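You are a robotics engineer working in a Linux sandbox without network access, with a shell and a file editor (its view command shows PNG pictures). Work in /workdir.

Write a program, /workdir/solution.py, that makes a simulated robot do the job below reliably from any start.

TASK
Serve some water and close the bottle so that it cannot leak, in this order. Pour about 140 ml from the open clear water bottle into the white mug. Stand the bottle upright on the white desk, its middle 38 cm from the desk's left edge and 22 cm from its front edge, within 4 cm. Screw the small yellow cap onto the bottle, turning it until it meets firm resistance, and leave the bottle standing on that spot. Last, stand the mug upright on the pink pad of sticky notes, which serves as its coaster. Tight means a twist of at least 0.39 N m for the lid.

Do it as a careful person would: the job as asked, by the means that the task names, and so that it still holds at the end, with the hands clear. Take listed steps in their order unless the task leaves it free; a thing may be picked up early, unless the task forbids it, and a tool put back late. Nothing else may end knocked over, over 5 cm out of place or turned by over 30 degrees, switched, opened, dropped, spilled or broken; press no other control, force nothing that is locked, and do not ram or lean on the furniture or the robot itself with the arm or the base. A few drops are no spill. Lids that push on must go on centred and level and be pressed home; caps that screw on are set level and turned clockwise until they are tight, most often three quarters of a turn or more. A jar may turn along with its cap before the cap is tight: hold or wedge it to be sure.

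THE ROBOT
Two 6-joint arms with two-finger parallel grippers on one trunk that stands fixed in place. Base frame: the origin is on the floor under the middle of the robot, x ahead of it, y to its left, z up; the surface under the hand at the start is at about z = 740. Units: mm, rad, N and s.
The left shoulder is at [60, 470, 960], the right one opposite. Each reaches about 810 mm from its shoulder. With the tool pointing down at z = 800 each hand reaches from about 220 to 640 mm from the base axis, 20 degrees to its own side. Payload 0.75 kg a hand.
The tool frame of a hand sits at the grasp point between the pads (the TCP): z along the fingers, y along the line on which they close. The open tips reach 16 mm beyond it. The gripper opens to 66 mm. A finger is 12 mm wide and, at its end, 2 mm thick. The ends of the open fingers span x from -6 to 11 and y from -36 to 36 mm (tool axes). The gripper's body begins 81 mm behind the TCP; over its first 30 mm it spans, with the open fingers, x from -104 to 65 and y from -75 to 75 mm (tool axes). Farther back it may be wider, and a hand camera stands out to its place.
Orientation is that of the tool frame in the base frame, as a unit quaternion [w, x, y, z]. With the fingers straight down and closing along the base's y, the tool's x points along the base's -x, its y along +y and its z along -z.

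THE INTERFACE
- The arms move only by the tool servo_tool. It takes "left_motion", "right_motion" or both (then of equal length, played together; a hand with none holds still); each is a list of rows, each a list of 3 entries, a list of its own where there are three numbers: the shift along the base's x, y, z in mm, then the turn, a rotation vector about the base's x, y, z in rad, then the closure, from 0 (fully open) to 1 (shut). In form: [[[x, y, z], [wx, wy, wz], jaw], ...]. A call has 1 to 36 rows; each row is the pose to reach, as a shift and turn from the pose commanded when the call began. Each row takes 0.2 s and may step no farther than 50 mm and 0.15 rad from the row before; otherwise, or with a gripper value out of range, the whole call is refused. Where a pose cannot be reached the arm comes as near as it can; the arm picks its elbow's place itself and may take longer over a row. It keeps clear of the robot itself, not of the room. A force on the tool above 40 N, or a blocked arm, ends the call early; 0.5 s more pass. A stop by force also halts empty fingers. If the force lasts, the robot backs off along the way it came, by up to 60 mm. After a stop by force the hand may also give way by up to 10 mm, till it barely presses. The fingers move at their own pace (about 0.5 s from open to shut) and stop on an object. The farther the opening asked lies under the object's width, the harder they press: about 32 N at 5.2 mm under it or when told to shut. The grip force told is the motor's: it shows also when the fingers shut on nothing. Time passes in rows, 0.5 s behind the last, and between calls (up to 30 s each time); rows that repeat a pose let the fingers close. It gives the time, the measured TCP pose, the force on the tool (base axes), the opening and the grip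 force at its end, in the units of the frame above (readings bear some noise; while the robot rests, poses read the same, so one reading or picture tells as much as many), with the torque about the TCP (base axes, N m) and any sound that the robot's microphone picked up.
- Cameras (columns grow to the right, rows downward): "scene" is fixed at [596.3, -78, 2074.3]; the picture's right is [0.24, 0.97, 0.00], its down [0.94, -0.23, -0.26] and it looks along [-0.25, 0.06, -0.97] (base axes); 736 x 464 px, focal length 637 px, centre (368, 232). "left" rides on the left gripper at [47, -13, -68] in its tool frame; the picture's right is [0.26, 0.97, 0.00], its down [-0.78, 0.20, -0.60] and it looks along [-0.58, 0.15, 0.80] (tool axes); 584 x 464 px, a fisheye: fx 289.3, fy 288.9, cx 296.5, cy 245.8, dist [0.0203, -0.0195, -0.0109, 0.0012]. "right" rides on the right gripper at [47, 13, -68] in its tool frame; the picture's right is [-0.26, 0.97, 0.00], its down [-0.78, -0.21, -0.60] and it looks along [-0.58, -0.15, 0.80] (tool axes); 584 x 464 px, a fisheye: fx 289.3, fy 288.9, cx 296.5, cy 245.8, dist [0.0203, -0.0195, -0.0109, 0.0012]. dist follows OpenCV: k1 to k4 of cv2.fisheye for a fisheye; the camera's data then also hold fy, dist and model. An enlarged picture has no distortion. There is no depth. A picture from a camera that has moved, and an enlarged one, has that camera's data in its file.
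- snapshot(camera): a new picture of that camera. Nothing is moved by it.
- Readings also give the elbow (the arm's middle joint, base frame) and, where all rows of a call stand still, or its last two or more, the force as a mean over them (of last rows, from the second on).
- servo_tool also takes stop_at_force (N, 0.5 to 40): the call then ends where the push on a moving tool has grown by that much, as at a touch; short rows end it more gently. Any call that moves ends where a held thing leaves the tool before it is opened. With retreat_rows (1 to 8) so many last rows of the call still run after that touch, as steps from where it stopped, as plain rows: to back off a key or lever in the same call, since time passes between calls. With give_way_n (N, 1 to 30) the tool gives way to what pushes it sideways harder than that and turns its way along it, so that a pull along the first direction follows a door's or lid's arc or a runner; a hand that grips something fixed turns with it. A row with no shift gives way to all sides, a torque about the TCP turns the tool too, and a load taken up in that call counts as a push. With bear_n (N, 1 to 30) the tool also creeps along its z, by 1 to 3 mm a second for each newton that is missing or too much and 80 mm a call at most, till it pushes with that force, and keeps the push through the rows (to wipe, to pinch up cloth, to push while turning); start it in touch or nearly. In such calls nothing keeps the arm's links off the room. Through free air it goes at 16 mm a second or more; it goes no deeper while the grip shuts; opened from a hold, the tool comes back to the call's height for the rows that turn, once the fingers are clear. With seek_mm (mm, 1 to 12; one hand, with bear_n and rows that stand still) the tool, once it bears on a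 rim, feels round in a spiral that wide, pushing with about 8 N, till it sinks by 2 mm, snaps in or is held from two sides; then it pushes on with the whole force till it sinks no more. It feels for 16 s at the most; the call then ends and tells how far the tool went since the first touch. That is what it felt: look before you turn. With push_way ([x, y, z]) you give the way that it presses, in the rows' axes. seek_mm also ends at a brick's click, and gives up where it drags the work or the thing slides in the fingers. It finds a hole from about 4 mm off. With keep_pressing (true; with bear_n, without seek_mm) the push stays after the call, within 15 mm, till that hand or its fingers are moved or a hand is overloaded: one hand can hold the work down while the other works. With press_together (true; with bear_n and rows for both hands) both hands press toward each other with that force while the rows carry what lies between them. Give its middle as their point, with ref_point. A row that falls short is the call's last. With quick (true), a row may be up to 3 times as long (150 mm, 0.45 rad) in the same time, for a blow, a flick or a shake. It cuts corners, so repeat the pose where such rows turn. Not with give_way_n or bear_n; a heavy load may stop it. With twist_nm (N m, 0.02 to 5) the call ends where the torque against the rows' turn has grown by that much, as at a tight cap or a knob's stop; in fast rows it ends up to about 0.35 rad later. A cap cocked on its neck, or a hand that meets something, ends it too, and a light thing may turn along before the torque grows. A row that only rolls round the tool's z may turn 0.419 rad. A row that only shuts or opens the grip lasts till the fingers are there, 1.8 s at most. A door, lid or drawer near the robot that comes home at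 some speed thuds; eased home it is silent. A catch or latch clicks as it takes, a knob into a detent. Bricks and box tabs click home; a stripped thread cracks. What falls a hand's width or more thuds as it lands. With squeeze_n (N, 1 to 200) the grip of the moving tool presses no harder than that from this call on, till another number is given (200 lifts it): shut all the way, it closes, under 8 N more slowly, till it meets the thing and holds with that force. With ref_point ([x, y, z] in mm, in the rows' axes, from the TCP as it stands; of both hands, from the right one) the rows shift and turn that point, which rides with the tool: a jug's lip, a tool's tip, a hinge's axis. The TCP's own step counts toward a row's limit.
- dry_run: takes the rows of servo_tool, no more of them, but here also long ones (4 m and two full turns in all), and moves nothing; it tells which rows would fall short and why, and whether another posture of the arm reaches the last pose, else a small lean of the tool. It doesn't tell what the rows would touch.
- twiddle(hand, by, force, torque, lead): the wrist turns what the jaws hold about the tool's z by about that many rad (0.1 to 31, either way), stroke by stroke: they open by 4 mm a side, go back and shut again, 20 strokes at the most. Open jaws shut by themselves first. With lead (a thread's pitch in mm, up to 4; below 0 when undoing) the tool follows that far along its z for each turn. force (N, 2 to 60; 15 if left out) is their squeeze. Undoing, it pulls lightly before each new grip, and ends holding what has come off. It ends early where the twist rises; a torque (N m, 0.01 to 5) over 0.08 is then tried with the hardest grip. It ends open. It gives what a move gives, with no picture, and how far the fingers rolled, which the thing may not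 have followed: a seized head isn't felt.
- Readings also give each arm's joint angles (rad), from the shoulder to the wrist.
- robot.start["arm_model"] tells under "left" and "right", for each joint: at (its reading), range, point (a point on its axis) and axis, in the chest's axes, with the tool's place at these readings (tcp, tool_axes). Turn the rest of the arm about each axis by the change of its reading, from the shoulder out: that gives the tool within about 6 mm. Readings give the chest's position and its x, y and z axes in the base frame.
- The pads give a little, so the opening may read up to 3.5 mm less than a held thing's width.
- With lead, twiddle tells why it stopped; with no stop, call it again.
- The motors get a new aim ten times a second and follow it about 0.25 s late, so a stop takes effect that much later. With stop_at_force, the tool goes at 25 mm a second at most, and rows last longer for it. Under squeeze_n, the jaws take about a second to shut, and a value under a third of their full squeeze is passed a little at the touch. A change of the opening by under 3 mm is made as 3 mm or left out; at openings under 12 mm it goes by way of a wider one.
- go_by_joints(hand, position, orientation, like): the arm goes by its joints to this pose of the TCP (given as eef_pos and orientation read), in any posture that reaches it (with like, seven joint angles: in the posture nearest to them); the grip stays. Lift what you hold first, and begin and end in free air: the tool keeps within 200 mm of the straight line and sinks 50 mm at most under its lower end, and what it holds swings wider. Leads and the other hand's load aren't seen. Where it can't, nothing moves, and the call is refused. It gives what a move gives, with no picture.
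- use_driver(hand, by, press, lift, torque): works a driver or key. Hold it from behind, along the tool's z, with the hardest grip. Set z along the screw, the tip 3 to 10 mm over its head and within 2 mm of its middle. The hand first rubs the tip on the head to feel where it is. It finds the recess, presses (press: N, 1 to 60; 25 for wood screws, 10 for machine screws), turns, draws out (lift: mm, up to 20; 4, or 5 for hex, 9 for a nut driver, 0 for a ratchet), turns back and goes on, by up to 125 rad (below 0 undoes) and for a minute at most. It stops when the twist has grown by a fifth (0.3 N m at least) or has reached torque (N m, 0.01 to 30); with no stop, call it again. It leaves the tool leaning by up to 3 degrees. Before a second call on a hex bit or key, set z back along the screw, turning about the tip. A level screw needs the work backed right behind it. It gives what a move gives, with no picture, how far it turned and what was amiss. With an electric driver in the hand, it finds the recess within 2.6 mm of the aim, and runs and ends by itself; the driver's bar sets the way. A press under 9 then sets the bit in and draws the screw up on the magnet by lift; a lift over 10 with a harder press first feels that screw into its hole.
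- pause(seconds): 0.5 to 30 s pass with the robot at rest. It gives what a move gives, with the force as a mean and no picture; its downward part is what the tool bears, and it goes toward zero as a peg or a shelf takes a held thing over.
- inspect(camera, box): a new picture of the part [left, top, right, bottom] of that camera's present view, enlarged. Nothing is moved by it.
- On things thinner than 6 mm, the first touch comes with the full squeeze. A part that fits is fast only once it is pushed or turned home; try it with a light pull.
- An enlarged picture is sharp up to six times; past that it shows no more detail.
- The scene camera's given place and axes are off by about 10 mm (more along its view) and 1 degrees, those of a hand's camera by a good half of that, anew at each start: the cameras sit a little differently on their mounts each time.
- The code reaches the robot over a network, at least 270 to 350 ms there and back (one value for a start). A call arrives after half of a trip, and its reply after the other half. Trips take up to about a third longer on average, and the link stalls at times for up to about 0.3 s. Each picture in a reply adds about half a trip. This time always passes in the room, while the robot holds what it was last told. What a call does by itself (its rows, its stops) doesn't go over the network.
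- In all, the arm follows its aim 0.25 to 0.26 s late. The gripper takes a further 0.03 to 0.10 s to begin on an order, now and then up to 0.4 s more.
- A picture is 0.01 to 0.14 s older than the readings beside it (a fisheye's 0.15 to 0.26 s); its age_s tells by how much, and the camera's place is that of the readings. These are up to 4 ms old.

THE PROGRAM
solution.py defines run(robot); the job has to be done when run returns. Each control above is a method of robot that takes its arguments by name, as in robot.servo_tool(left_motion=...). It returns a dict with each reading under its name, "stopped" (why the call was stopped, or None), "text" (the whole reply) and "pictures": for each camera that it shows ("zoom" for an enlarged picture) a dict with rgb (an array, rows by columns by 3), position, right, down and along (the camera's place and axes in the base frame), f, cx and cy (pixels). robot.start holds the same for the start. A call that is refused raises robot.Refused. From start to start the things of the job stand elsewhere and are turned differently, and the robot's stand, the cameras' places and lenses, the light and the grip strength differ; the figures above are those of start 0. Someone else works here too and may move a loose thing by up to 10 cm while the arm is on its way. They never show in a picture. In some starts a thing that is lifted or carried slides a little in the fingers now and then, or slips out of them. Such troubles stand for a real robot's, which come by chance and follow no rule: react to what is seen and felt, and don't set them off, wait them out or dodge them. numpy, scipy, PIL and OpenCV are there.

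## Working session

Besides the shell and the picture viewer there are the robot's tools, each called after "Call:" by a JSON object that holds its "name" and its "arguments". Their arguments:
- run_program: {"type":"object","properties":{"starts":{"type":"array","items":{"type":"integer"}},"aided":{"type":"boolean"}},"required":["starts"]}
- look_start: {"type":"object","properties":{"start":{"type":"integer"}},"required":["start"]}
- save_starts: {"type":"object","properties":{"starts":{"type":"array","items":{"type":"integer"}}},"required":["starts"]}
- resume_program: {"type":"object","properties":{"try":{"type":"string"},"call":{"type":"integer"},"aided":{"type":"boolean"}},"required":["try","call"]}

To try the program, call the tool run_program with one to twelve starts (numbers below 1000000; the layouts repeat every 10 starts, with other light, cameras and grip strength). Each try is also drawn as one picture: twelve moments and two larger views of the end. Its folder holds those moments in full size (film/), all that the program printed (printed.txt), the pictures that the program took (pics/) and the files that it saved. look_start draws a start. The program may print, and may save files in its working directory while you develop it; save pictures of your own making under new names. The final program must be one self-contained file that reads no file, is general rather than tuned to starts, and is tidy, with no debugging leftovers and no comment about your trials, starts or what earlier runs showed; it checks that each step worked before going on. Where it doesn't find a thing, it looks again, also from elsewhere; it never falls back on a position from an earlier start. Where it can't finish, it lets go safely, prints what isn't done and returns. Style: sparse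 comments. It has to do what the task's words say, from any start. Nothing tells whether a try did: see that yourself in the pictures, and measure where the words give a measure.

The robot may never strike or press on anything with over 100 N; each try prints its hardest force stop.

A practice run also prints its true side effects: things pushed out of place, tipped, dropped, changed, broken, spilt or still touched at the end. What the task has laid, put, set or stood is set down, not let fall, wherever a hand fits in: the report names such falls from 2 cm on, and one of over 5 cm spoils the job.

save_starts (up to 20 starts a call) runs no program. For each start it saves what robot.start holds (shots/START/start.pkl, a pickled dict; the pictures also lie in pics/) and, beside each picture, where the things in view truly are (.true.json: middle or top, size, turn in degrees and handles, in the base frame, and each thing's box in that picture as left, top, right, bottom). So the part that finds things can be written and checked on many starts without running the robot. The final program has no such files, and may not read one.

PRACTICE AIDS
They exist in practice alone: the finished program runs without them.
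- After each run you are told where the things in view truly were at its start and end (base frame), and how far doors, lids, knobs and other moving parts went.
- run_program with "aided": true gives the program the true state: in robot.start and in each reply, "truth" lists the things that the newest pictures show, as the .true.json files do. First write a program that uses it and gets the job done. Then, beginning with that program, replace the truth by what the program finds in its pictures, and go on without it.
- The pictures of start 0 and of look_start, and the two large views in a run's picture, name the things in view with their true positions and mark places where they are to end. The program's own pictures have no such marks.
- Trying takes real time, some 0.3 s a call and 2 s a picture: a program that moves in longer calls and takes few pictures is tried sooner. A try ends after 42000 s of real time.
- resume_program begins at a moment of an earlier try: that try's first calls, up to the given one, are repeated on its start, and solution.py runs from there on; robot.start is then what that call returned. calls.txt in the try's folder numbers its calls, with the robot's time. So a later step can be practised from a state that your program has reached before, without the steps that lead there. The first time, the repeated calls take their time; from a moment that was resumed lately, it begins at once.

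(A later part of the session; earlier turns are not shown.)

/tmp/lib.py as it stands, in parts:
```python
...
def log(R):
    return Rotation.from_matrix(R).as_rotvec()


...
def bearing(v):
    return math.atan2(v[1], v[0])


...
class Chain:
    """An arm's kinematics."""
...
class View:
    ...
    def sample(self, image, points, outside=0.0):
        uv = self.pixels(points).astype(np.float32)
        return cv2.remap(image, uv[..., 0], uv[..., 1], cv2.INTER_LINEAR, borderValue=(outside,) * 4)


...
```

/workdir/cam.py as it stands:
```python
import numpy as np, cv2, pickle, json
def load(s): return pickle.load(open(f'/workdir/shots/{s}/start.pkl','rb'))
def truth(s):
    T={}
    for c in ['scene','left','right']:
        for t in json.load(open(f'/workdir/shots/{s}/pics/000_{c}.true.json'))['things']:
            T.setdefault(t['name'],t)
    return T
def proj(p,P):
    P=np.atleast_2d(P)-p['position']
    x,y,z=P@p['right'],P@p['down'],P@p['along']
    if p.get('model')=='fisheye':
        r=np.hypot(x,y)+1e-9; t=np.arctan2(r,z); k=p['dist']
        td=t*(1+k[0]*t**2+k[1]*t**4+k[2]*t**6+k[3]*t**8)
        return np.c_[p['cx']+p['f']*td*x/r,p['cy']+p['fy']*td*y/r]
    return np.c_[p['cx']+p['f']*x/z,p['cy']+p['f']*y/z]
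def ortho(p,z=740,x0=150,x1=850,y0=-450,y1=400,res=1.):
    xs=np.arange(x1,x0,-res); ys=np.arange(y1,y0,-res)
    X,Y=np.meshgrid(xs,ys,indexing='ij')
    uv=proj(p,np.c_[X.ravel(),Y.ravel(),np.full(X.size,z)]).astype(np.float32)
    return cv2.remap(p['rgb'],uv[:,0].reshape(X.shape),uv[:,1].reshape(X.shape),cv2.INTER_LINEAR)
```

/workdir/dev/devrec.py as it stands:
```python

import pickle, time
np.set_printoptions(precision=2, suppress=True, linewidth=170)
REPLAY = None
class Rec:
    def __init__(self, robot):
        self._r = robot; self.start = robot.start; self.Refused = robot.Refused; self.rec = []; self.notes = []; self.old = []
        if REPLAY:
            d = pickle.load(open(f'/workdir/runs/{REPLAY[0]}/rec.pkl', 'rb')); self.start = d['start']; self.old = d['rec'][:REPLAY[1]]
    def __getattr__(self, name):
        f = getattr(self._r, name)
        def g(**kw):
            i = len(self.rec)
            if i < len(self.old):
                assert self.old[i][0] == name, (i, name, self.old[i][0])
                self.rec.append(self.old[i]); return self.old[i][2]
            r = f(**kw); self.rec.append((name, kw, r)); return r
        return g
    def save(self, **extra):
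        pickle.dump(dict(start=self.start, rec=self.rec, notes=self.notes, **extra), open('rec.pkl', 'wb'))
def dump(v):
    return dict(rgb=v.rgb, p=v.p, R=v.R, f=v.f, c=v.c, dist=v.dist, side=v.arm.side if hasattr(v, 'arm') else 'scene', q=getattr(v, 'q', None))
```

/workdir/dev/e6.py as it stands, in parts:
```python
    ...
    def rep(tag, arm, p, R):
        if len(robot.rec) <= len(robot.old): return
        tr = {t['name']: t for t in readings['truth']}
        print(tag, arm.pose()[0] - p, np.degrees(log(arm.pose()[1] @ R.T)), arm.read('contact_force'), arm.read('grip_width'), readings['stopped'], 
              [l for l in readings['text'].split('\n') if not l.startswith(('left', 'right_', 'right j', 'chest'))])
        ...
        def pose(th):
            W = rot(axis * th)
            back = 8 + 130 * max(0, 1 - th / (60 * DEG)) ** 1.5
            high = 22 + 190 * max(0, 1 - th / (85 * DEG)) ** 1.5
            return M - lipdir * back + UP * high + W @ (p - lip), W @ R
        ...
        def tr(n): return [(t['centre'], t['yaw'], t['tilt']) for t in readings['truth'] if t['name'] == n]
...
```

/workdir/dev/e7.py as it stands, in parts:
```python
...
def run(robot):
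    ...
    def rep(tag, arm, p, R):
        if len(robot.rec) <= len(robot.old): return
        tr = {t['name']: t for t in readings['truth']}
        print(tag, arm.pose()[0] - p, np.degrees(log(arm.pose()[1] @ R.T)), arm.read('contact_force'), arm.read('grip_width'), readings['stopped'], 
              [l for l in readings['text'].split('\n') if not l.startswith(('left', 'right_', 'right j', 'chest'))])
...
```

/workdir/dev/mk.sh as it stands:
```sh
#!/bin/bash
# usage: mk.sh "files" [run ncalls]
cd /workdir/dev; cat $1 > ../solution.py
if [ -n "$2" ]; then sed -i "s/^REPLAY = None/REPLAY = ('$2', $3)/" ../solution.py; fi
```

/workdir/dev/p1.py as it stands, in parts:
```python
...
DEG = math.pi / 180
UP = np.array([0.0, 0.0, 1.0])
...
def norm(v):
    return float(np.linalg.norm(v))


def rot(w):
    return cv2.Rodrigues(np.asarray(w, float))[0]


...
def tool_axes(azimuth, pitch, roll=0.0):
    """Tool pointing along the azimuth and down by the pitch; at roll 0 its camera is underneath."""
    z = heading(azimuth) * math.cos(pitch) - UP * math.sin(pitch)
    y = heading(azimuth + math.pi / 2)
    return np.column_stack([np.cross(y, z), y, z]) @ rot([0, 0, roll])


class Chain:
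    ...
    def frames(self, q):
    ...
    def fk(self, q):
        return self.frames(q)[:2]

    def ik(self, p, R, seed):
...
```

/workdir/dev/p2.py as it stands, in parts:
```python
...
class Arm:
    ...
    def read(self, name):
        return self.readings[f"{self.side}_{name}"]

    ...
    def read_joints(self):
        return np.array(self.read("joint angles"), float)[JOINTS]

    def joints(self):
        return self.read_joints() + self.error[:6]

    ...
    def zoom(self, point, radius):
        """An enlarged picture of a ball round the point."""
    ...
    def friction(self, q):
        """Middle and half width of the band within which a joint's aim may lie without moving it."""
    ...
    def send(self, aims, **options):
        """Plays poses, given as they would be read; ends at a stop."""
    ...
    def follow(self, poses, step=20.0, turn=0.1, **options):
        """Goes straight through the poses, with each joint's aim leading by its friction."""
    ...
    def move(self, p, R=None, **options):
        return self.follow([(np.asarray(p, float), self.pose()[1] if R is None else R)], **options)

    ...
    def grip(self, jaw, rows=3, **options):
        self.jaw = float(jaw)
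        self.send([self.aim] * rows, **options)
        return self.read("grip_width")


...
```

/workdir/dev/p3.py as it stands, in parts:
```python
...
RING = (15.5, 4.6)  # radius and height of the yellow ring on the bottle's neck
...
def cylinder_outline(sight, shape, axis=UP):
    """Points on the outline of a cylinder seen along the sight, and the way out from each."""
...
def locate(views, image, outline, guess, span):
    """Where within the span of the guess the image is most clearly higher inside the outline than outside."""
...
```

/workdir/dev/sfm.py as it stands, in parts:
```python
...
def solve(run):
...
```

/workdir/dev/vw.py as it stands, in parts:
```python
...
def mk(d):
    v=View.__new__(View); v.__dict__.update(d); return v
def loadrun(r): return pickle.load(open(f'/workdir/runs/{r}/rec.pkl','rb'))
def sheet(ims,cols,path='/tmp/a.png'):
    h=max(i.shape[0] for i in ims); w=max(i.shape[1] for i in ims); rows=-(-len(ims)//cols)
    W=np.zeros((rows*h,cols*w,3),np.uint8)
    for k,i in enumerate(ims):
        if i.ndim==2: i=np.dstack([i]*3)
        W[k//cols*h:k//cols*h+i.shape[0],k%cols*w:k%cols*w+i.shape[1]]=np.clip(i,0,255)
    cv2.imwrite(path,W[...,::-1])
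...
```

Call:
{"name": "resume_program", "arguments": {"try": "runs/015_start0", "call": 176, "aided": true}}

```text
start 0: the program ran to its end; ended at 432 s after 8 calls; force stops 0; side effects: water bottle is still touched; picture: runs/016_start0/film.png
truly, at the start (base frame, mm): water bottle middle [574.0, -49.0, 846.0], turned 119.0 degrees; mug middle [430.0, 32.0, 787.0], turned -179.0 degrees; white desk top top [580.0, -550.0, 740.0], turned -90.0 degrees; sticky notes middle [283.0, 219.0, 745.0], turned 142.0 degrees; wax heater lid middle [346.0, -294.0, 847.0], turned -90.0 degrees; lid middle [300.0, -140.0, 746.0], turned -90.0 degrees; wax heater middle [346.0, -294.0, 783.0], turned -90.0 degrees; heater dial middle [312.0, -382.0, 786.0], turned to 0.0 degrees (shut 0.0, open 240.0); wax heater cord middle [431.0, -308.0, 747.0]
truly, at the end (base frame, mm): 
truly, parts that move: heater dial turns from 0 (shut) to 240 (open) degrees: 0 at the start, 0 to 0 on the way, 0 at the end
7073 0.6777887742117913 [array([ 1.48, -0.03, -0.19, -1.31,  0.21, -0.83,  0.21, -0.49,  0.22, -0.3 , -0.03,  0.33]), array([-0.68,  0.  , -0.27,  0.34,  1.03,  0.24,  2.01, -0.48,  0.1 , -1.64, -0.84,  1.36])]
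ring [569.2  -51.12 942.72] 0.348599982514572
NEW 114
the left hand can't reach [403.  55. 909.]
the left hand can't reach [400.  44. 888.]
cap [ 293.93 -140.74  750.82] 0.36490830106779115
[{'name': 'lid', 'centre': [300.0, -139.0, 1005.0], 'size': [32.0, 32.0, 13.0], 'yaw': -90.0, 'tilt': 0, 'foot_top_z': [998.0, 1011.0]}] [ 293.93 -140.74  750.82] [ 293.64 -140.71  763.14]
END 144
ring [420.24 -78.18 943.2 ] 0.38409649983091754
HELD 155
cap in hand [ 0.86  1.03 12.31] 0.7862508893013
(array([421.24, -80.94, 943.2 ]), 0.4996965825557709)
(array([420.08, -79.18, 943.2 ]), 0.497812420129776)
ring [420.4  -79.58 947.8 ] 0.4070710092782974
[([427.0, -75.0, 974.0], -50.0, 1)] [([425.0, -79.0, 847.0], 118.0, 0)]
ABOVE 168
[([428.0, -77.0, 962.0], -50.0, 0)] [([425.0, -79.0, 847.0], 118.0, 0)]
[([427.0, -76.0, 962.0], -50.0, 0)] [([425.0, -79.0, 847.0], 118.0, 0)]
[([427.0, -76.0, 960.0], -51.0, 0)] [([425.0, -79.0, 847.0], 118.0, 0)]
[([427.0, -76.0, 960.0], -51.0, 0)] [([425.0, -79.0, 847.0], 118.0, 0)]
ON 176
seek [  6.4    3.43 -10.02] [ 3.36 -2.73  0.41] [6.8, 4.3, 22.9] 30.8 None ['time: 324.2', 'the right tool went since the first touch: [5.6, 3.0, -1.3]']
[([433.0, -73.0, 960.0], -50.0, 1)] [([425.0, -80.0, 847.0], 118.0, 1)]
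SEEKED 178
tw [  2.27  -1.85 -36.78] [   2.17    2.02 -142.69] [0.7, 0.3, -0.2] 47.5 None ['time: 333.4', 'heard: thud', 'fingers rolled: 2.496', 'strokes: 2']
[0.26, -0.17, 0.02] [ 0.83  0.64  1.   -0.    1.43  1.55]
[] []
tw [ -0.29  -1.17 -33.2 ] [ -0.04  -2.17 145.15] [-7.8, -7.9, 0.9] 25.3 the arm has no room for the strokes ['time: 367.0', 'fingers rolled: 1.1', 'strokes: 4', 'stopped: the arm has no room for the strokes']
[0.15, -0.33, 0.23] [ 0.83  0.64  0.98 -0.    1.45  2.81]
[] []
tw [  4.33  -0.51 -26.87] [  1.39  -3.8  130.05] [1.2, 1.0, 4.2] 65.9 None ['time: 431.5', 'fingers rolled: 0.052', 'strokes: 3']
[-0.18, 0.19, 0.05] [0.82 0.64 0.96 0.02 1.46 3.06]
[] []
```

```bash
cd /workdir; ls dev runs; cat dev/p3.py | head -20; sed -n '/HELD/,$p' dev/e6.py
```

```text
dev:
basic.py
cal1.py
design.py
devrec.py
e1.py
e2.py
e3.py
e4.py
e5.py
e6.py
e7.py
ebase.py
fit1.py
fit2.py
jl.py
kin.py
lag.py
mk.sh
p1.py
p2.py
p3.py
p3o.py
p3old.py
sfm.py
sfm_004_start0.pkl
sfm_004_start13.pkl
sfm_004_start25.pkl
t.py
vw.py

runs:
002_start9
003_start0
004_start0
004_start13
004_start25
005_start0
005_start6
006_start0
007_start0
008_start0
009_start0
010_start0
011_start0
012_start0
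013_start0
014_start0
015_start0
016_start0


# ---------------------------------------------------------------- seeing

RING = (15.5, 4.6)  # radius and height of the yellow ring on the bottle's neck
CAP = (15.2, 10.5)
RIM = (37.8, 1.55)  # radius of the mug's rim and half its thickness


def circle(n):
    a = np.arange(n) * 2 * math.pi / n
    return np.column_stack([np.cos(a), np.sin(a), np.zeros(n)])


def grid(*axes):
    return np.stack(np.meshgrid(*axes, indexing="ij"), -1)


def channels(view):
    return cv2.split(cv2.GaussianBlur(view.rgb.astype(np.float32), (0, 0), 0.8))
        print('HELD', len(robot.rec))
        pt, Rt = a.pose()
        v = a.zoom(pt + Rt[:, 2] * 12, 28)
        c, sc = locate([v], yellowness, lambda s: cylinder_outline(s, CAP), pt + Rt[:, 2] * 12.3, (8, 8, 0))
        off = Rt.T @ (c - pt); print('cap in hand', off, sc)
        a.move(ring + UP * 80 + [-50, -50, 0], Rc)
        vs = []
        for k, azr in enumerate((-30, 100)):
            Rc = tool_axes(azr * DEG, 90 * DEG)
            p = ring + UP * 40 - Rc @ (off + [10, 0, 0])
            a.move(p, Rc); rep('over', a, p, Rc)
            v = a.zoom(ring + UP * 15, 45); V[f'over{k}'] = dump(v); vs.append(v)
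            print(locate([v], yellowness, lambda s: cylinder_outline(s, RING), ring, (8, 8, 0)))
        ring, sc = locate(vs, yellowness, lambda s: cylinder_outline(s, RING), ring, (8, 8, 3)); print('ring', ring, sc)
        p = ring + UP * (14.6 + 6.5 + 4) - Rc @ off
        a.follow([(p + UP * 8, Rc), (p, Rc)], step=8); a.settle(p, Rc, within=0.6); rep('above', a, p, Rc)
        V['above'] = dump(a.zoom(ring + UP * 10, 35)); print(tr('lid'), tr('water bottle'))
        print('ABOVE', len(robot.rec))
        for k in range(4):
            q = p - UP * 3.5 * (k + 1)
            a.move(q, Rc, step=3); rep('lower', a, p, Rc)
            V[f'lower{k}'] = dump(a.zoom(ring + UP * 10, 35)); print(tr('lid'), tr('water bottle'))
        print('ON', len(robot.rec))
        for k in range(3):
            a.call('twiddle', hand='right', by=3.0, force=15, torque=0.5, lead=3); rep('tw', a, p, Rc); print(a.read('torque'), a.read_joints())
            V[f'tw{k}'] = dump(a.zoom(ring + UP * 10, 35)); print(tr('lid'), tr('water bottle'))
    finally:
        robot.save(V=V, err={x.side: x.error for x in (L, a)})
```

```bash
cd /workdir; python3 - <<'E'
s=open('dev/e6.py').read()
i=s.index("        pt, Rt = a.pose()\n        v = a.zoom(pt"); j=s.index("    finally:")
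s=s[:i]+"""        def trim(arm, point, within=0.4, tries=4):
            aim, extra = arm.chain.ik(*arm.aim, arm.read_joints()), np.zeros(2)
            for _ in range(tries):
                tip, R = arm.pose()
                miss = R[:, :2].T @ (point - tip)
                print('   trim', miss, R[:, 2] @ (point - tip))
                if norm(miss) < within:
                    break
                q = arm.read_joints()
                _, _, axes, points = arm.chain.frames(arm.joints())
                change = np.linalg.solve(R[:, :2].T @ np.cross(axes[3:5], tip - points[3:5]).T, miss)
                way = np.where(np.abs(change) > 0.06 * DEG, np.sign(change), 0)
                middle, half = arm.friction(q)
                extra = np.where(extra * way > 0, extra, 0)
                aim[3:5] = q[3:5] + change + middle[3:5] + way * half[3:5] * 0.9 + extra
                arm.send([arm.chain.fk(aim)] * 2)
                extra += (q[3:5] + change - arm.read_joints()[3:5]) * 0.7
        off = np.array([0, 0, 12.3])
        a.move(ring + UP * 60 + [-50, -50, 0], Rc)
        found = []
        for k, azs in enumerate(((-43,), (47, 137))):
            p = ring + UP * 30 + UP * 12.3
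            Rc = tool_axes(azs[-1] * DEG, 90 * DEG)
            a.follow([(p, tool_axes(z * DEG, 90 * DEG)) for z in azs], turn=0.14); rep('over', a, p, Rc)
            v = a.zoom(ring + UP * 10, 35); V[f'over{k}'] = dump(v)
            found.append(locate([v], yellowness, lambda s: cylinder_outline(s, RING), ring, (6, 6, 0))); print(found[-1])
        ring = (found[0][0] + found[1][0]) / 2; print('ring', ring)
        Rc = tool_axes(157 * DEG, 90 * DEG)
        p = ring + UP * (14.6 + 6.5 + 2 + 12.3)
        a.move(p, Rc, step=3); trim(a, p); rep('above', a, p, Rc)
        V['above'] = dump(a.zoom(ring + UP * 10, 35)); print(tr('lid'), tr('water bottle'))
        print('ABOVE', len(robot.rec))
        a.move(np.r_[a.pose()[0][:2], p[2] - 11], step=1.5); rep('lower', a, p, Rc)
        V['lower'] = dump(a.zoom(ring + UP * 10, 35)); print(tr('lid'), tr('water bottle'))
        print('ON', len(robot.rec))
        a.grip(1, squeeze_n=30)
        for k in range(7):
            pt, Rt = a.pose()
            a.follow([(pt - UP * 1.0, rot(-UP * 35 * DEG) @ Rt)], turn=0.08, twist_nm=0.6); rep('turn', a, p, Rc); print(a.read('torque'), np.degrees(a.read_joints()[5]), L.read('torque'))
            V[f'tw{k}'] = dump(a.zoom(ring + UP * 10, 35)); print(tr('lid'), tr('water bottle'))
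            if readings['stopped']: break
        print('TURNED', len(robot.rec))
"""+s[j:]
open('dev/e8.py','w').write(s)
E
dev/mk.sh "p1.py p2.py p3o.py p3.py devrec.py e8.py" 011_start0 155
```

```text
(no output)
```

Call:
{"name": "resume_program", "arguments": {"try": "runs/011_start0", "call": 155, "aided": true}}

```text
start 0: the program ran to its end; ended at 316 s after 26 calls; force stops 0; side effects: water bottle is still touched; water bottle/cap is still touched; picture: runs/017_start0/film.png
truly, at the start (base frame, mm): water bottle middle [574.0, -49.0, 846.0], turned 119.0 degrees; mug middle [430.0, 32.0, 787.0], turned -179.0 degrees; white desk top top [580.0, -550.0, 740.0], turned -90.0 degrees; sticky notes middle [283.0, 219.0, 745.0], turned 142.0 degrees; wax heater lid middle [346.0, -294.0, 847.0], turned -90.0 degrees; lid middle [300.0, -140.0, 746.0], turned -90.0 degrees; wax heater middle [346.0, -294.0, 783.0], turned -90.0 degrees; heater dial middle [312.0, -382.0, 786.0], turned to 0.0 degrees (shut 0.0, open 240.0); wax heater cord middle [431.0, -308.0, 747.0]
truly, at the end (base frame, mm): water bottle middle [425.0, -81.0, 847.0], turned 118.0 degrees; mug middle [430.0, 32.0, 787.0], turned -179.0 degrees; white desk top top [580.0, -550.0, 740.0], turned -90.0 degrees; sticky notes middle [283.0, 219.0, 745.0], turned 142.0 degrees; lid middle [426.0, -81.0, 951.0], turned 123.0 degrees; screw middle [528.0, 55.0, 742.0], turned -83.0 degrees; screw middle [542.0, 51.0, 742.0], turned -100.0 degrees; screw middle [563.0, 48.0, 742.0], turned -95.0 degrees; screw middle [553.0, 60.0, 742.0], turned -88.0 degrees; wax heater lid middle [346.0, -294.0, 847.0], turned -90.0 degrees; screw middle [575.0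, 57.0, 742.0], turned -80.0 degrees; screw middle [587.0, 45.0, 742.0], turned -70.0 degrees; wax pot middle [346.0, -294.0, 797.0], turned -90.0 degrees; wax heater middle [346.0, -294.0, 783.0], turned -90.0 degrees; wax heater plug middle [506.0, -297.0, 760.0], turned -72.0 degrees; wax heater cord middle [431.0, -308.0, 747.0]
truly, parts that move: heater dial turns from 0 (shut) to 240 (open) degrees: 0 at the start, 0 to 0 on the way, 0 at the end
[998.0, 1011.0]}] [ 293.93 -140.74  750.82] [ 293.64 -140.71  763.14]
END 144
ring [420.24 -78.18 943.2 ] 0.38409649983091754
HELD 155
over [-0.57 -0.4   0.4 ] [-0.05  0.07  0.2 ] [-19.2, -20.0, -8.7] 30.6 None ['time: 275.2']
(array([420.84, -81.34, 943.2 ]), 0.4895274341106415)
over [ 0.81 -1.08  0.13] [-0.11  0.22 -0.2 ] [-16.4, -17.2, -6.5] 30.6 None ['time: 281.8']
(array([420.08, -79.18, 943.2 ]), 0.507404625415802)
ring [420.46 -80.26 943.2 ]
   trim [0.25 0.88] -1.6946788498135026
   trim [ 0.25 -1.8 ] -1.9741832798606112
   trim [-0.03 -0.08] -2.222538437929373
above [ 0.   -0.08 -2.22] [-0.   -0.1   0.18] [6.5, 5.7, -3.9] 30.6 None ['time: 286.9']
[([425.0, -79.0, 959.0], 7.0, 0)] [([425.0, -80.0, 847.0], 118.0, 0)]
ABOVE 164
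lower [ 0.31 -0.74 -8.38] [ 0.16 -0.48  0.27] [15.9, 17.8, 11.9] 30.6 None ['time: 289.7']
[([426.0, -79.0, 953.0], 7.0, 0)] [([425.0, -79.0, 847.0], 118.0, 0)]
ON 166
turn [ 0.01 -0.6  -8.57] [ -0.18  -0.66 -34.5 ] [-3.1, -4.0, 1.4] 30.2 None ['time: 294.7']
[-0.29, 0.16, 0.05] -75.57313317775558 [0.0, 0.09, -0.1]
[([426.0, -79.0, 953.0], -28.0, 0)] [([426.0, -80.0, 847.0], 118.0, 0)]
turn [ 0.94  0.04 -9.17] [ -0.37  -0.53 -69.41] [5.9, 5.8, 6.1] 30.2 None ['time: 297.9']
[-0.18, 0.25, 0.04] -40.79459501331461 [-0.06, 0.14, -0.03]
[([427.0, -78.0, 952.0], -63.0, 1)] [([426.0, -79.0, 847.0], 119.0, 1)]
turn [ 1.1  -0.47 -8.81] [  -0.66   -0.59 -104.  ] [-6.1, -7.6, 0.4] 30.2 None ['time: 301.2']
[-0.42, 0.01, 0.05] -6.41712730546522 [-0.02, -0.26, 0.19]
[([427.0, -79.0, 953.0], -98.0, 1)] [([426.0, -80.0, 848.0], 119.0, 1)]
turn [ 0.89 -0.75 -9.8 ] [  -0.68   -0.45 -138.92] [12.4, 13.0, 6.3] 30.2 None ['time: 304.5']
[-0.24, -0.02, 0.05] 28.418706638488832 [-0.04, -0.22, 0.26]
[([427.0, -79.0, 952.0], -132.0, 1)] [([426.0, -80.0, 847.0], 118.0, 1)]
turn [  0.69  -1.24 -10.23] [  -0.73   -0.17 -173.54] [3.3, 3.1, 1.0] 30.2 None ['time: 308.6']
[-0.37, -0.07, 0.07] 62.91076590536439 [0.07, 0.15, 0.03]
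[([427.0, -80.0, 951.0], -167.0, 1)] [([426.0, -80.0, 847.0], 118.0, 1)]
turn [  0.1   -1.7  -10.64] [  0.67  -0.05 151.53] [-0.7, -0.3, -6.7] 30.2 None ['time: 311.9']
[0.17, -0.25, 0.07] 97.80389562883153 [0.07, -0.08, 0.25]
[([426.0, -81.0, 951.0], 158.0, 0)] [([425.0, -81.0, 847.0], 118.0, 1)]
turn [ -0.21  -1.8  -11.01] [  0.69  -0.32 116.68] [3.0, 2.1, -5.2] 30.2 None ['time: 315.1']
[0.2, -0.14, 0.13] 132.52513801375943 [0.07, -0.04, 0.14]
[([426.0, -81.0, 951.0], 123.0, 0)] [([425.0, -81.0, 847.0], 118.0, 0)]
TURNED 181
```

```bash
cd /workdir; python3 - <<'E'
s=open('dev/e8.py').read()
j=s.index("    finally:")
s=s[:j]+"""        a.grip(0.3); rep('open', a, p, Rc)
        pt, Rt = a.pose()
        a.follow([(pt, rot(UP * z * DEG) @ Rt) for z in (100, 200)], turn=0.14); rep('back', a, p, Rc)
        V['back'] = dump(a.zoom(ring + UP * 10, 35)); print(tr('lid'), tr('water bottle'))
        a.grip(1, rows=5, squeeze_n=32); rep('shut', a, p, Rc); print(a.read('grip_force'))
        print('REGRIP', len(robot.rec))
        pt, Rt = a.pose()
        for k in range(16):
            a.follow([(pt - UP * 0.1 * k, rot(-UP * 12 * DEG * (k + 1)) @ Rt)], turn=0.05); rep('turn', a, p, Rc); print(a.read('torque'), np.degrees(a.read_joints()[5]), np.degrees(a.chain.ik(*a.aim, a.read_joints())[5]), L.read('torque'))
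            V[f'tx{k}'] = dump(a.zoom(ring + UP * 10, 35)); print(tr('lid'), tr('water bottle'))
            if readings['stopped']: break
"""+s[j:]
s=s.replace("        if len(robot.rec) <= len(robot.old): return","        if len(robot.rec) <= len(robot.old): return")
open('dev/e9.py','w').write(s)
E
cat >> dev/devrec.py <<'E'
import builtins
_REC = []
def print(*a, **k):
    if _REC and len(_REC[0].rec) < len(_REC[0].old): return
    builtins.print(*a, **k)
E
sed -i 's/self.rec = \[\]; self.notes/_REC[:] = [self]; self.rec = []; self.notes/' dev/devrec.py
dev/mk.sh "p1.py p2.py p3o.py p3.py devrec.py e9.py" 017_start0 181
```

```text
(no output)
```

Call:
{"name": "resume_program", "arguments": {"try": "runs/017_start0", "call": 181, "aided": true}}

```text
start 0: the program ran to its end; ended at 377 s after 34 calls; force stops 0; side effects: water bottle is still touched; water bottle/cap is still touched; picture: runs/018_start0/film.png
truly, at the start (base frame, mm): water bottle middle [574.0, -49.0, 846.0], turned 119.0 degrees; mug middle [430.0, 32.0, 787.0], turned -179.0 degrees; white desk top top [580.0, -550.0, 740.0], turned -90.0 degrees; sticky notes middle [283.0, 219.0, 745.0], turned 142.0 degrees; wax heater lid middle [346.0, -294.0, 847.0], turned -90.0 degrees; lid middle [300.0, -140.0, 746.0], turned -90.0 degrees; wax heater middle [346.0, -294.0, 783.0], turned -90.0 degrees; heater dial middle [312.0, -382.0, 786.0], turned to 0.0 degrees (shut 0.0, open 240.0); wax heater cord middle [431.0, -308.0, 747.0]
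truly, at the end (base frame, mm): water bottle middle [419.0, -71.0, 848.0], turned 81.0 degrees; mug middle [430.0, 32.0, 787.0], turned -179.0 degrees; white desk top top [580.0, -550.0, 740.0], turned -90.0 degrees; sticky notes middle [283.0, 219.0, 745.0], turned 142.0 degrees; lid middle [420.0, -64.0, 951.0], turned 59.0 degrees; screw middle [528.0, 55.0, 742.0], turned -83.0 degrees; screw middle [542.0, 51.0, 742.0], turned -100.0 degrees; screw middle [563.0, 48.0, 742.0], turned -95.0 degrees; screw middle [553.0, 60.0, 742.0], turned -88.0 degrees; screw middle [575.0, 57.0, 742.0], turned -80.0 degrees; screw middle [587.0, 45.0, 742.0], turned -70.0 degrees; wax heater lid middle [346.0, -294.0, 847.0], turned -90.0 degrees; wax pot middle [346.0, -294.0, 797.0], turned -90.0 degrees; wax heater middle [346.0, -294.0, 783.0], turned -90.0 degrees; mouse cord middle [630.0, -186.0, 752.0]; mouse middle [608.0, -226.0, 761.0], turned -82.0 degrees
truly, parts that move: heater dial turns from 0 (shut) to 240 (open) degrees: 0 at the start, 0 to 0 on the way, 0 at the end
4, -0.17, -0.37]
[([420.0, -76.0, 951.0], 58.0, 1)] [([417.0, -75.0, 847.0], 79.0, 2)]
turn [ -7.     1.29 -13.61] [  -1.22    0.03 -124.76] [4.6, 9.4, -0.5] 30.6 None ['time: 352.7']
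[0.38, -0.08, 0.62] 14.896902673401405 17.24850468926405 [-0.06, -0.17, -0.11]
[([418.0, -78.0, 951.0], 56.0, 2)] [([415.0, -76.0, 847.0], 78.0, 2)]
turn [ -3.12   2.66 -13.87] [  -1.06   -0.02 -136.36] [-20.4, -22.2, -1.1] 30.8 None ['time: 355.6']
[0.32, -0.04, 0.85] 26.298762796504786 29.192010683585167 [-0.26, 0.35, -0.77]
[([420.0, -77.0, 951.0], 56.0, 2)] [([416.0, -76.0, 847.0], 78.0, 2)]
turn [ -3.23   1.37 -13.62] [  -0.81    0.04 -148.74] [17.5, 21.2, 4.1] 30.4 None ['time: 358.6']
[-0.06, 0.08, 0.71] 38.61735539181749 41.13921336568228 [-0.07, -0.21, -0.57]
[([418.0, -78.0, 951.0], 56.0, 2)] [([415.0, -77.0, 847.0], 78.0, 2)]
turn [ -2.65  -0.02 -13.96] [  -1.24   -0.21 -160.44] [-13.2, -14.3, 0.3] 30.8 None ['time: 361.5']
[0.15, 0.07, 0.81] 50.07651129443395 53.09098855157107 [-0.15, 0.04, -0.97]
[([417.0, -78.0, 951.0], 56.0, 2)] [([414.0, -77.0, 847.0], 78.0, 2)]
turn [ -0.31  -1.89 -13.73] [  -1.01    0.26 -173.08] [19.7, 19.3, 4.4] 30.4 None ['time: 364.4']
[0.02, 0.12, 0.75] 62.280512330720484 65.0491443913684 [-0.02, 0.13, -0.99]
[([417.0, -78.0, 951.0], 56.0, 2)] [([414.0, -77.0, 847.0], 78.0, 2)]
turn [  1.58  -3.36 -14.11] [  0.65   0.15 174.07] [10.8, 9.2, 15.4] 30.2 None ['time: 367.1']
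[-0.5, 0.34, 0.43] 75.11476694165093 77.01644307964347 [-0.18, 0.15, -0.78]
[([417.0, -77.0, 950.0], 56.0, 1)] [([414.0, -76.0, 847.0], 78.0, 1)]
turn [  2.66  -5.77 -13.59] [  0.14   0.02 161.47] [20.6, 17.4, 6.3] 27.9 None ['time: 369.8']
[-0.36, 0.23, 0.34] 87.4906553164767 88.99387060958824 [-0.28, 0.17, -0.61]
[([417.0, -75.0, 950.0], 57.0, 1)] [([414.0, -76.0, 847.0], 79.0, 1)]
turn [  5.21  -5.98 -13.01] [ -0.05  -0.18 148.32] [-17.2, -24.2, 0.0] 24.5 None ['time: 372.6']
[-0.09, -0.27, 0.14] 100.38220570692023 100.98309554336755 [-0.27, 0.26, -0.43]
[([420.0, -70.0, 951.0], 58.0, 3)] [([417.0, -73.0, 847.0], 80.0, 3)]
turn [  4.66  -8.55 -11.96] [ -0.12  -0.56 135.63] [-3.3, -3.5, -2.0] 0.0 stopped in row 6 (right hand): the held thing left the tool; the commanded pose is now the measured one ['time: 375.9', 'stopped in row 6 (right hand): the held thing left the tool; the commanded pose is now the measured one']
[0.02, -0.15, -0.03] 112.98727719979834 112.91386625781222 [-0.07, -0.01, -0.01]
[([420.0, -64.0, 951.0], 59.0, 4)] [([419.0, -71.0, 848.0], 81.0, 4)]
```

```bash
cd /workdir; cat runs/018_start0/printed.txt | cut -c1-200 | paste - - - | cut -c1-330
```

```text
[([426.0, -81.0, 951.0], 123.0, 0)] [([425.0, -81.0, 847.0], 118.0, 0)]	TURNED 181	open [ -0.2   -1.59 -10.81] [  0.66  -0.45 116.35] [17.9, 20.1, 4.0] 46.4 None ['time: 323.2']
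back [ -0.98  -0.57 -13.53] [ -0.32  -0.81 -43.45] [18.7, 20.1, 2.7] 46.4 None ['time: 329.9']	[([426.0, -81.0, 951.0], 123.0, 0)] [([425.0, -81.0, 847.0], 118.0, 0)]	shut [ -1.17  -0.89 -13.63] [ -0.41  -0.68 -43.4 ] [5.0, 5.7, -0.3] 30.6 None ['time: 332.6']
32.0	REGRIP 185	turn [ -0.45  -0.47 -13.98] [ -0.49  -0.52 -53.92] [5.1, 6.2, 5.9] 30.6 None ['time: 334.9']
[-0.17, 0.25, 0.46] -56.32175126135992 -54.47166989346988 [-0.01, -0.32, -0.11]	[([426.0, -81.0, 950.0], 113.0, 0)] [([425.0, -81.0, 847.0], 118.0, 0)]	turn [ -0.87  -1.56 -13.99] [ -0.37  -0.68 -64.98] [20.1, 22.4, 4.8] 30.6 None ['time: 337.6']
[-0.4, 0.21, 0.72] -45.206370035821955 -42.50186109409274 [-0.07, -0.08, -0.3]	[([425.0, -82.0, 950.0], 102.0, 0)] [([425.0, -82.0, 847.0], 115.0, 0)]	turn [ -3.52   2.12 -13.92] [ -0.62  -0.19 -77.52] [-1.9, -2.8, 3.1] 30.6 None ['time: 341.0']
[0.0, 0.07, 0.5] -32.31481964537843 -30.541185767265212 [-0.06, 0.23, -0.85]	[([422.0, -78.0, 951.0], 89.0, 1)] [([421.0, -78.0, 847.0], 102.0, 1)]	turn [ -5.11   0.65 -13.72] [ -0.71  -0.34 -89.22] [-4.6, -1.7, -0.5] 30.6 None ['time: 343.8']
[0.43, -0.08, 0.56] -20.626480624709636 -18.587790366485617 [0.01, -0.1, -0.13]	[([420.0, -79.0, 950.0], 78.0, 1)] [([419.0, -79.0, 847.0], 93.0, 1)]	turn [ -7.2    2.55 -13.36] [  -1.03    0.19 -101.55] [-18.7, -17.2, -0.2] 30.6 None ['time: 347.0']
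[0.11, 0.28, 0.44] -8.193296470370772 -6.6399753827594195 [-0.06, -0.27, -0.06]	[([418.0, -77.0, 951.0], 65.0, 1)] [([416.0, -76.0, 847.0], 81.0, 1)]	turn [ -5.39   3.53 -13.79] [  -0.68   -0.02 -111.96] [-19.5, -17.5, 0.7] 30.6 None ['time: 349.7']
[0.25, 0.27, 0.83] 2.177239621497128 5.304579706062273 [-0.14, -0.17, -0.37]	[([420.0, -76.0, 951.0], 58.0, 1)] [([417.0, -75.0, 847.0], 79.0, 2)]	turn [ -7.     1.29 -13.61] [  -1.22    0.03 -124.76] [4.6, 9.4, -0.5] 30.6 None ['time: 352.7']
[0.38, -0.08, 0.62] 14.896902673401405 17.24850468926405 [-0.06, -0.17, -0.11]	[([418.0, -78.0, 951.0], 56.0, 2)] [([415.0, -76.0, 847.0], 78.0, 2)]	turn [ -3.12   2.66 -13.87] [  -1.06   -0.02 -136.36] [-20.4, -22.2, -1.1] 30.8 None ['time: 355.6']
[0.32, -0.04, 0.85] 26.298762796504786 29.192010683585167 [-0.26, 0.35, -0.77]	[([420.0, -77.0, 951.0], 56.0, 2)] [([416.0, -76.0, 847.0], 78.0, 2)]	turn [ -3.23   1.37 -13.62] [  -0.81    0.04 -148.74] [17.5, 21.2, 4.1] 30.4 None ['time: 358.6']
[-0.06, 0.08, 0.71] 38.61735539181749 41.13921336568228 [-0.07, -0.21, -0.57]	[([418.0, -78.0, 951.0], 56.0, 2)] [([415.0, -77.0, 847.0], 78.0, 2)]	turn [ -2.65  -0.02 -13.96] [  -1.24   -0.21 -160.44] [-13.2, -14.3, 0.3] 30.8 None ['time: 361.5']
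[0.15, 0.07, 0.81] 50.07651129443395 53.09098855157107 [-0.15, 0.04, -0.97]	[([417.0, -78.0, 951.0], 56.0, 2)] [([414.0, -77.0, 847.0], 78.0, 2)]	turn [ -0.31  -1.89 -13.73] [  -1.01    0.26 -173.08] [19.7, 19.3, 4.4] 30.4 None ['time: 364.4']
[0.02, 0.12, 0.75] 62.280512330720484 65.0491443913684 [-0.02, 0.13, -0.99]	[([417.0, -78.0, 951.0], 56.0, 2)] [([414.0, -77.0, 847.0], 78.0, 2)]	turn [  1.58  -3.36 -14.11] [  0.65   0.15 174.07] [10.8, 9.2, 15.4] 30.2 None ['time: 367.1']
[-0.5, 0.34, 0.43] 75.11476694165093 77.01644307964347 [-0.18, 0.15, -0.78]	[([417.0, -77.0, 950.0], 56.0, 1)] [([414.0, -76.0, 847.0], 78.0, 1)]	turn [  2.66  -5.77 -13.59] [  0.14   0.02 161.47] [20.6, 17.4, 6.3] 27.9 None ['time: 369.8']
[-0.36, 0.23, 0.34] 87.4906553164767 88.99387060958824 [-0.28, 0.17, -0.61]	[([417.0, -75.0, 950.0], 57.0, 1)] [([414.0, -76.0, 847.0], 79.0, 1)]	turn [  5.21  -5.98 -13.01] [ -0.05  -0.18 148.32] [-17.2, -24.2, 0.0] 24.5 None ['time: 372.6']
[-0.09, -0.27, 0.14] 100.38220570692023 100.98309554336755 [-0.27, 0.26, -0.43]	[([420.0, -70.0, 951.0], 58.0, 3)] [([417.0, -73.0, 847.0], 80.0, 3)]	turn [  4.66  -8.55 -11.96] [ -0.12  -0.56 135.63] [-3.3, -3.5, -2.0] 0.0 stopped in row 6 (right hand): the held thing left the tool; the commanded pose is now the measured one ['
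[0.02, -0.15, -0.03] 112.98727719979834 112.91386625781222 [-0.07, -0.01, -0.01]	[([420.0, -64.0, 951.0], 59.0, 4)] [([419.0, -71.0, 848.0], 81.0, 4)]	
```

```bash
cd /workdir; cat > /tmp/s.py <<'E'
import sys; sys.path.insert(0,'/workdir'); sys.path.insert(0,'/workdir/dev')
from cam import load
from vw import *
from lib import *
for s in range(0,20):
    st=load(s); print(s,st['left_eef_pos'],st['left_orientation'],st['right_eef_pos'],st['right_orientation'],np.round(np.degrees(st['left_joint angles']))) if s%3==0 else 0
st=load(9)
for side in ('left','right'):
    ch=Chain(st,side); p,R,ax,pt=ch.frames(np.zeros(6)); print(ch.at,p,R,ax.round(4),pt,sep='\n')
d=loadrun('008_start0'); V=d['V']
times={}
t=0
L=[]
for n,k,r in d['rec']:
    t=r.get('time',t)
    if n=='inspect' and k['camera']=='left': L.append(t)
print(L)
ims=[]
for k in ['mug_empty','mug83','mug86','mug89','mug92','mug95','mug_full','full0']:
    v=mk(V[k]); c,s=locate([v],lightness,rim_outline,[444,31,838],(5,5,0))
    a=bearing(c-v.p)+np.linspace(-50,50,41)*DEG; z=np.arange(8,97,.25)
    P=c+np.stack([np.cos(a),np.sin(a),0*a],1)[None]*35.3-z[:,None,None]*UP
    s_=v.sample(v.rgb.astype(np.float32),P)
    cross=v.p+(P-v.p)*((c[2]-v.p[2])/(P[...,2:]-v.p[2]))
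    seen=np.linalg.norm(cross[...,:2]-c[:2],axis=2)<34.5
    f=np.log((s_[...,2]+s_[...,1])/2+5)-np.log(s_[...,0]+5); f[~seen]=np.nan
    g=ndimage.convolve1d(f,np.r_[np.ones(8),0,-np.ones(8)]/8,axis=0)
    sc=np.nanmedian(g,axis=1); sc[np.isfinite(g).sum(1)<10]=0
    print(k,z[sc.argmax()],sc.max().round(3),np.sort(sc[np.abs(z-z[sc.argmax()])>5])[-1].round(3))
    ims.append(np.vstack([cv2.resize(s_*1.5,(205,356)),np.dstack([cv2.resize(np.nan_to_num(g*800+100).astype(np.float32),(205,356))]*3)]))
sheet(ims,8)
h=np.arange(3,213,1.); r=np.interp(h,[0,10,128,160,190,213],[22,31,31,23,11.5,10.8])
g=np.arange(-31,31.1,.5)
for th in (40,50,60,65,70,75,80,83,86,89,92,95,100,105):
    t=th*DEG; lvl=213*np.cos(t)-10.8*np.sin(t)
    w=2*np.sqrt(np.maximum(r[:,None]**2-g[None]**2,0)); m=h[:,None]*np.cos(t)-g[None]*np.sin(t)<lvl
    print(th,round((w*m).sum()*.5/1000),end='; ')
E
python3 /tmp/s.py 2>&1 | grep -v Warn
```

```text
0 [275.4, 93.3, 1100.4] [-0.003, 0.0, 1.0, 0.006] [273.7, -96.4, 1099.9] [-0.003, 0.0, 1.0, -0.005] [ 60.  17.   0.  59.   0. 104.  60.]
3 [283.8, 61.2, 1058.1] [-0.002, 0.0, 1.0, 0.006] [340.2, -243.9, 1059.3] [-0.004, 0.0, 1.0, -0.003] [61. 23.  0. 58. -0. 99. 61.]
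6 [288.1, 38.3, 1057.5] [-0.003, 0.0, 1.0, 0.007] [281.0, -216.3, 1142.4] [-0.003, 0.0, 1.0, -0.004] [ 62.  29.   0.  48.   0. 103.  62.]
9 [275.3, 91.2, 1057.5] [-0.004, 0.0, 1.0, 0.007] [316.7, -158.6, 1058.5] [-0.004, 0.0, 1.0, -0.005] [60. 16.  0. 69.  0. 96. 60.]
12 [287.9, 37.0, 1057.7] [-0.003, 0.0, 1.0, 0.007] [332.0, -254.8, 1059.1] [-0.005, 0.0, 1.0, -0.004] [ 62.  30.   0.  48.   0. 104.  62.]
15 [271.5, 101.5, 1058.1] [-0.004, 0.0, 1.0, 0.006] [326.5, -136.3, 1057.9] [-0.004, 0.0, 1.0, -0.006] [60. 14.  0. 72.  0. 95. 60.]
18 [310.3, 171.2, 1059.6] [-0.003, 0.001, 1.0, 0.004] [347.2, -694.4, 1045.2] [-0.015, 0.0, 1.0, 0.01] [50.  6.  0. 82. -0. 92. 50.]
[1.05 0.28 1.21 0.   1.67 1.05]
[ 119.5   469.66 1759.62]
[[ 1.  0. -0.]
 [-0.  1.  0.]
 [ 0. -0.  1.]]
[[ 0.  0. -1.]
 [-0.  1.  0.]
 [-0.  1. -0.]
 [-0. -0. -1.]
 [-0.  1.  0.]
 [ 0.  0. -1.]]
[[  60.1   469.7   911.8 ]
 [  60.1   469.7   959.9 ]
 [ 119.64  469.71 1259.86]
 [ 119.65  469.68 1459.89]
 [ 119.6   469.73 1559.9 ]
 [ 119.63  469.64 1664.61]]
[0.88 0.16 1.37 0.   1.62 0.88]
[ 119.7  -470.26 1759.66]
[[ 1. -0. -0.]
 [ 0.  1.  0.]
 [ 0. -0.  1.]]
[[ 0.  0.  1.]
 [ 0.  1.  0.]
 [ 0.  1.  0.]
 [ 0.  0.  1.]
 [ 0.  1.  0.]
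 [-0.  0.  1.]]
[[  60.1  -470.3   911.9 ]
 [  60.1  -470.3   959.9 ]
 [ 119.69 -470.3  1259.95]
 [ 119.77 -470.36 1459.91]
 [ 119.76 -470.35 1559.94]
 [ 119.81 -470.27 1664.65]]
[108.7, 116.2, 121.4, 126.6, 131.8, 136.9, 143.2, 148.4, 153.6, 159.9, 165.2, 171.7, 196.3, 199.5, 203.8, 207.0]
mug_empty 86.25 0.006 0.003
mug83 15.0 0.003 0.003
mug86 93.5 0.007 0.004
mug89 86.0 0.022 0.004
mug92 68.5 0.047 0.006
mug95 52.75 0.044 0.004
mug_full 47.0 0.088 0.007
full0 47.25 0.099 0.005
40 482; 50 481; 60 476; 65 468; 70 450; 75 417; 80 347; 83 284; 86 217; 89 150; 92 88; 95 38; 100 4; 105 0; 
```

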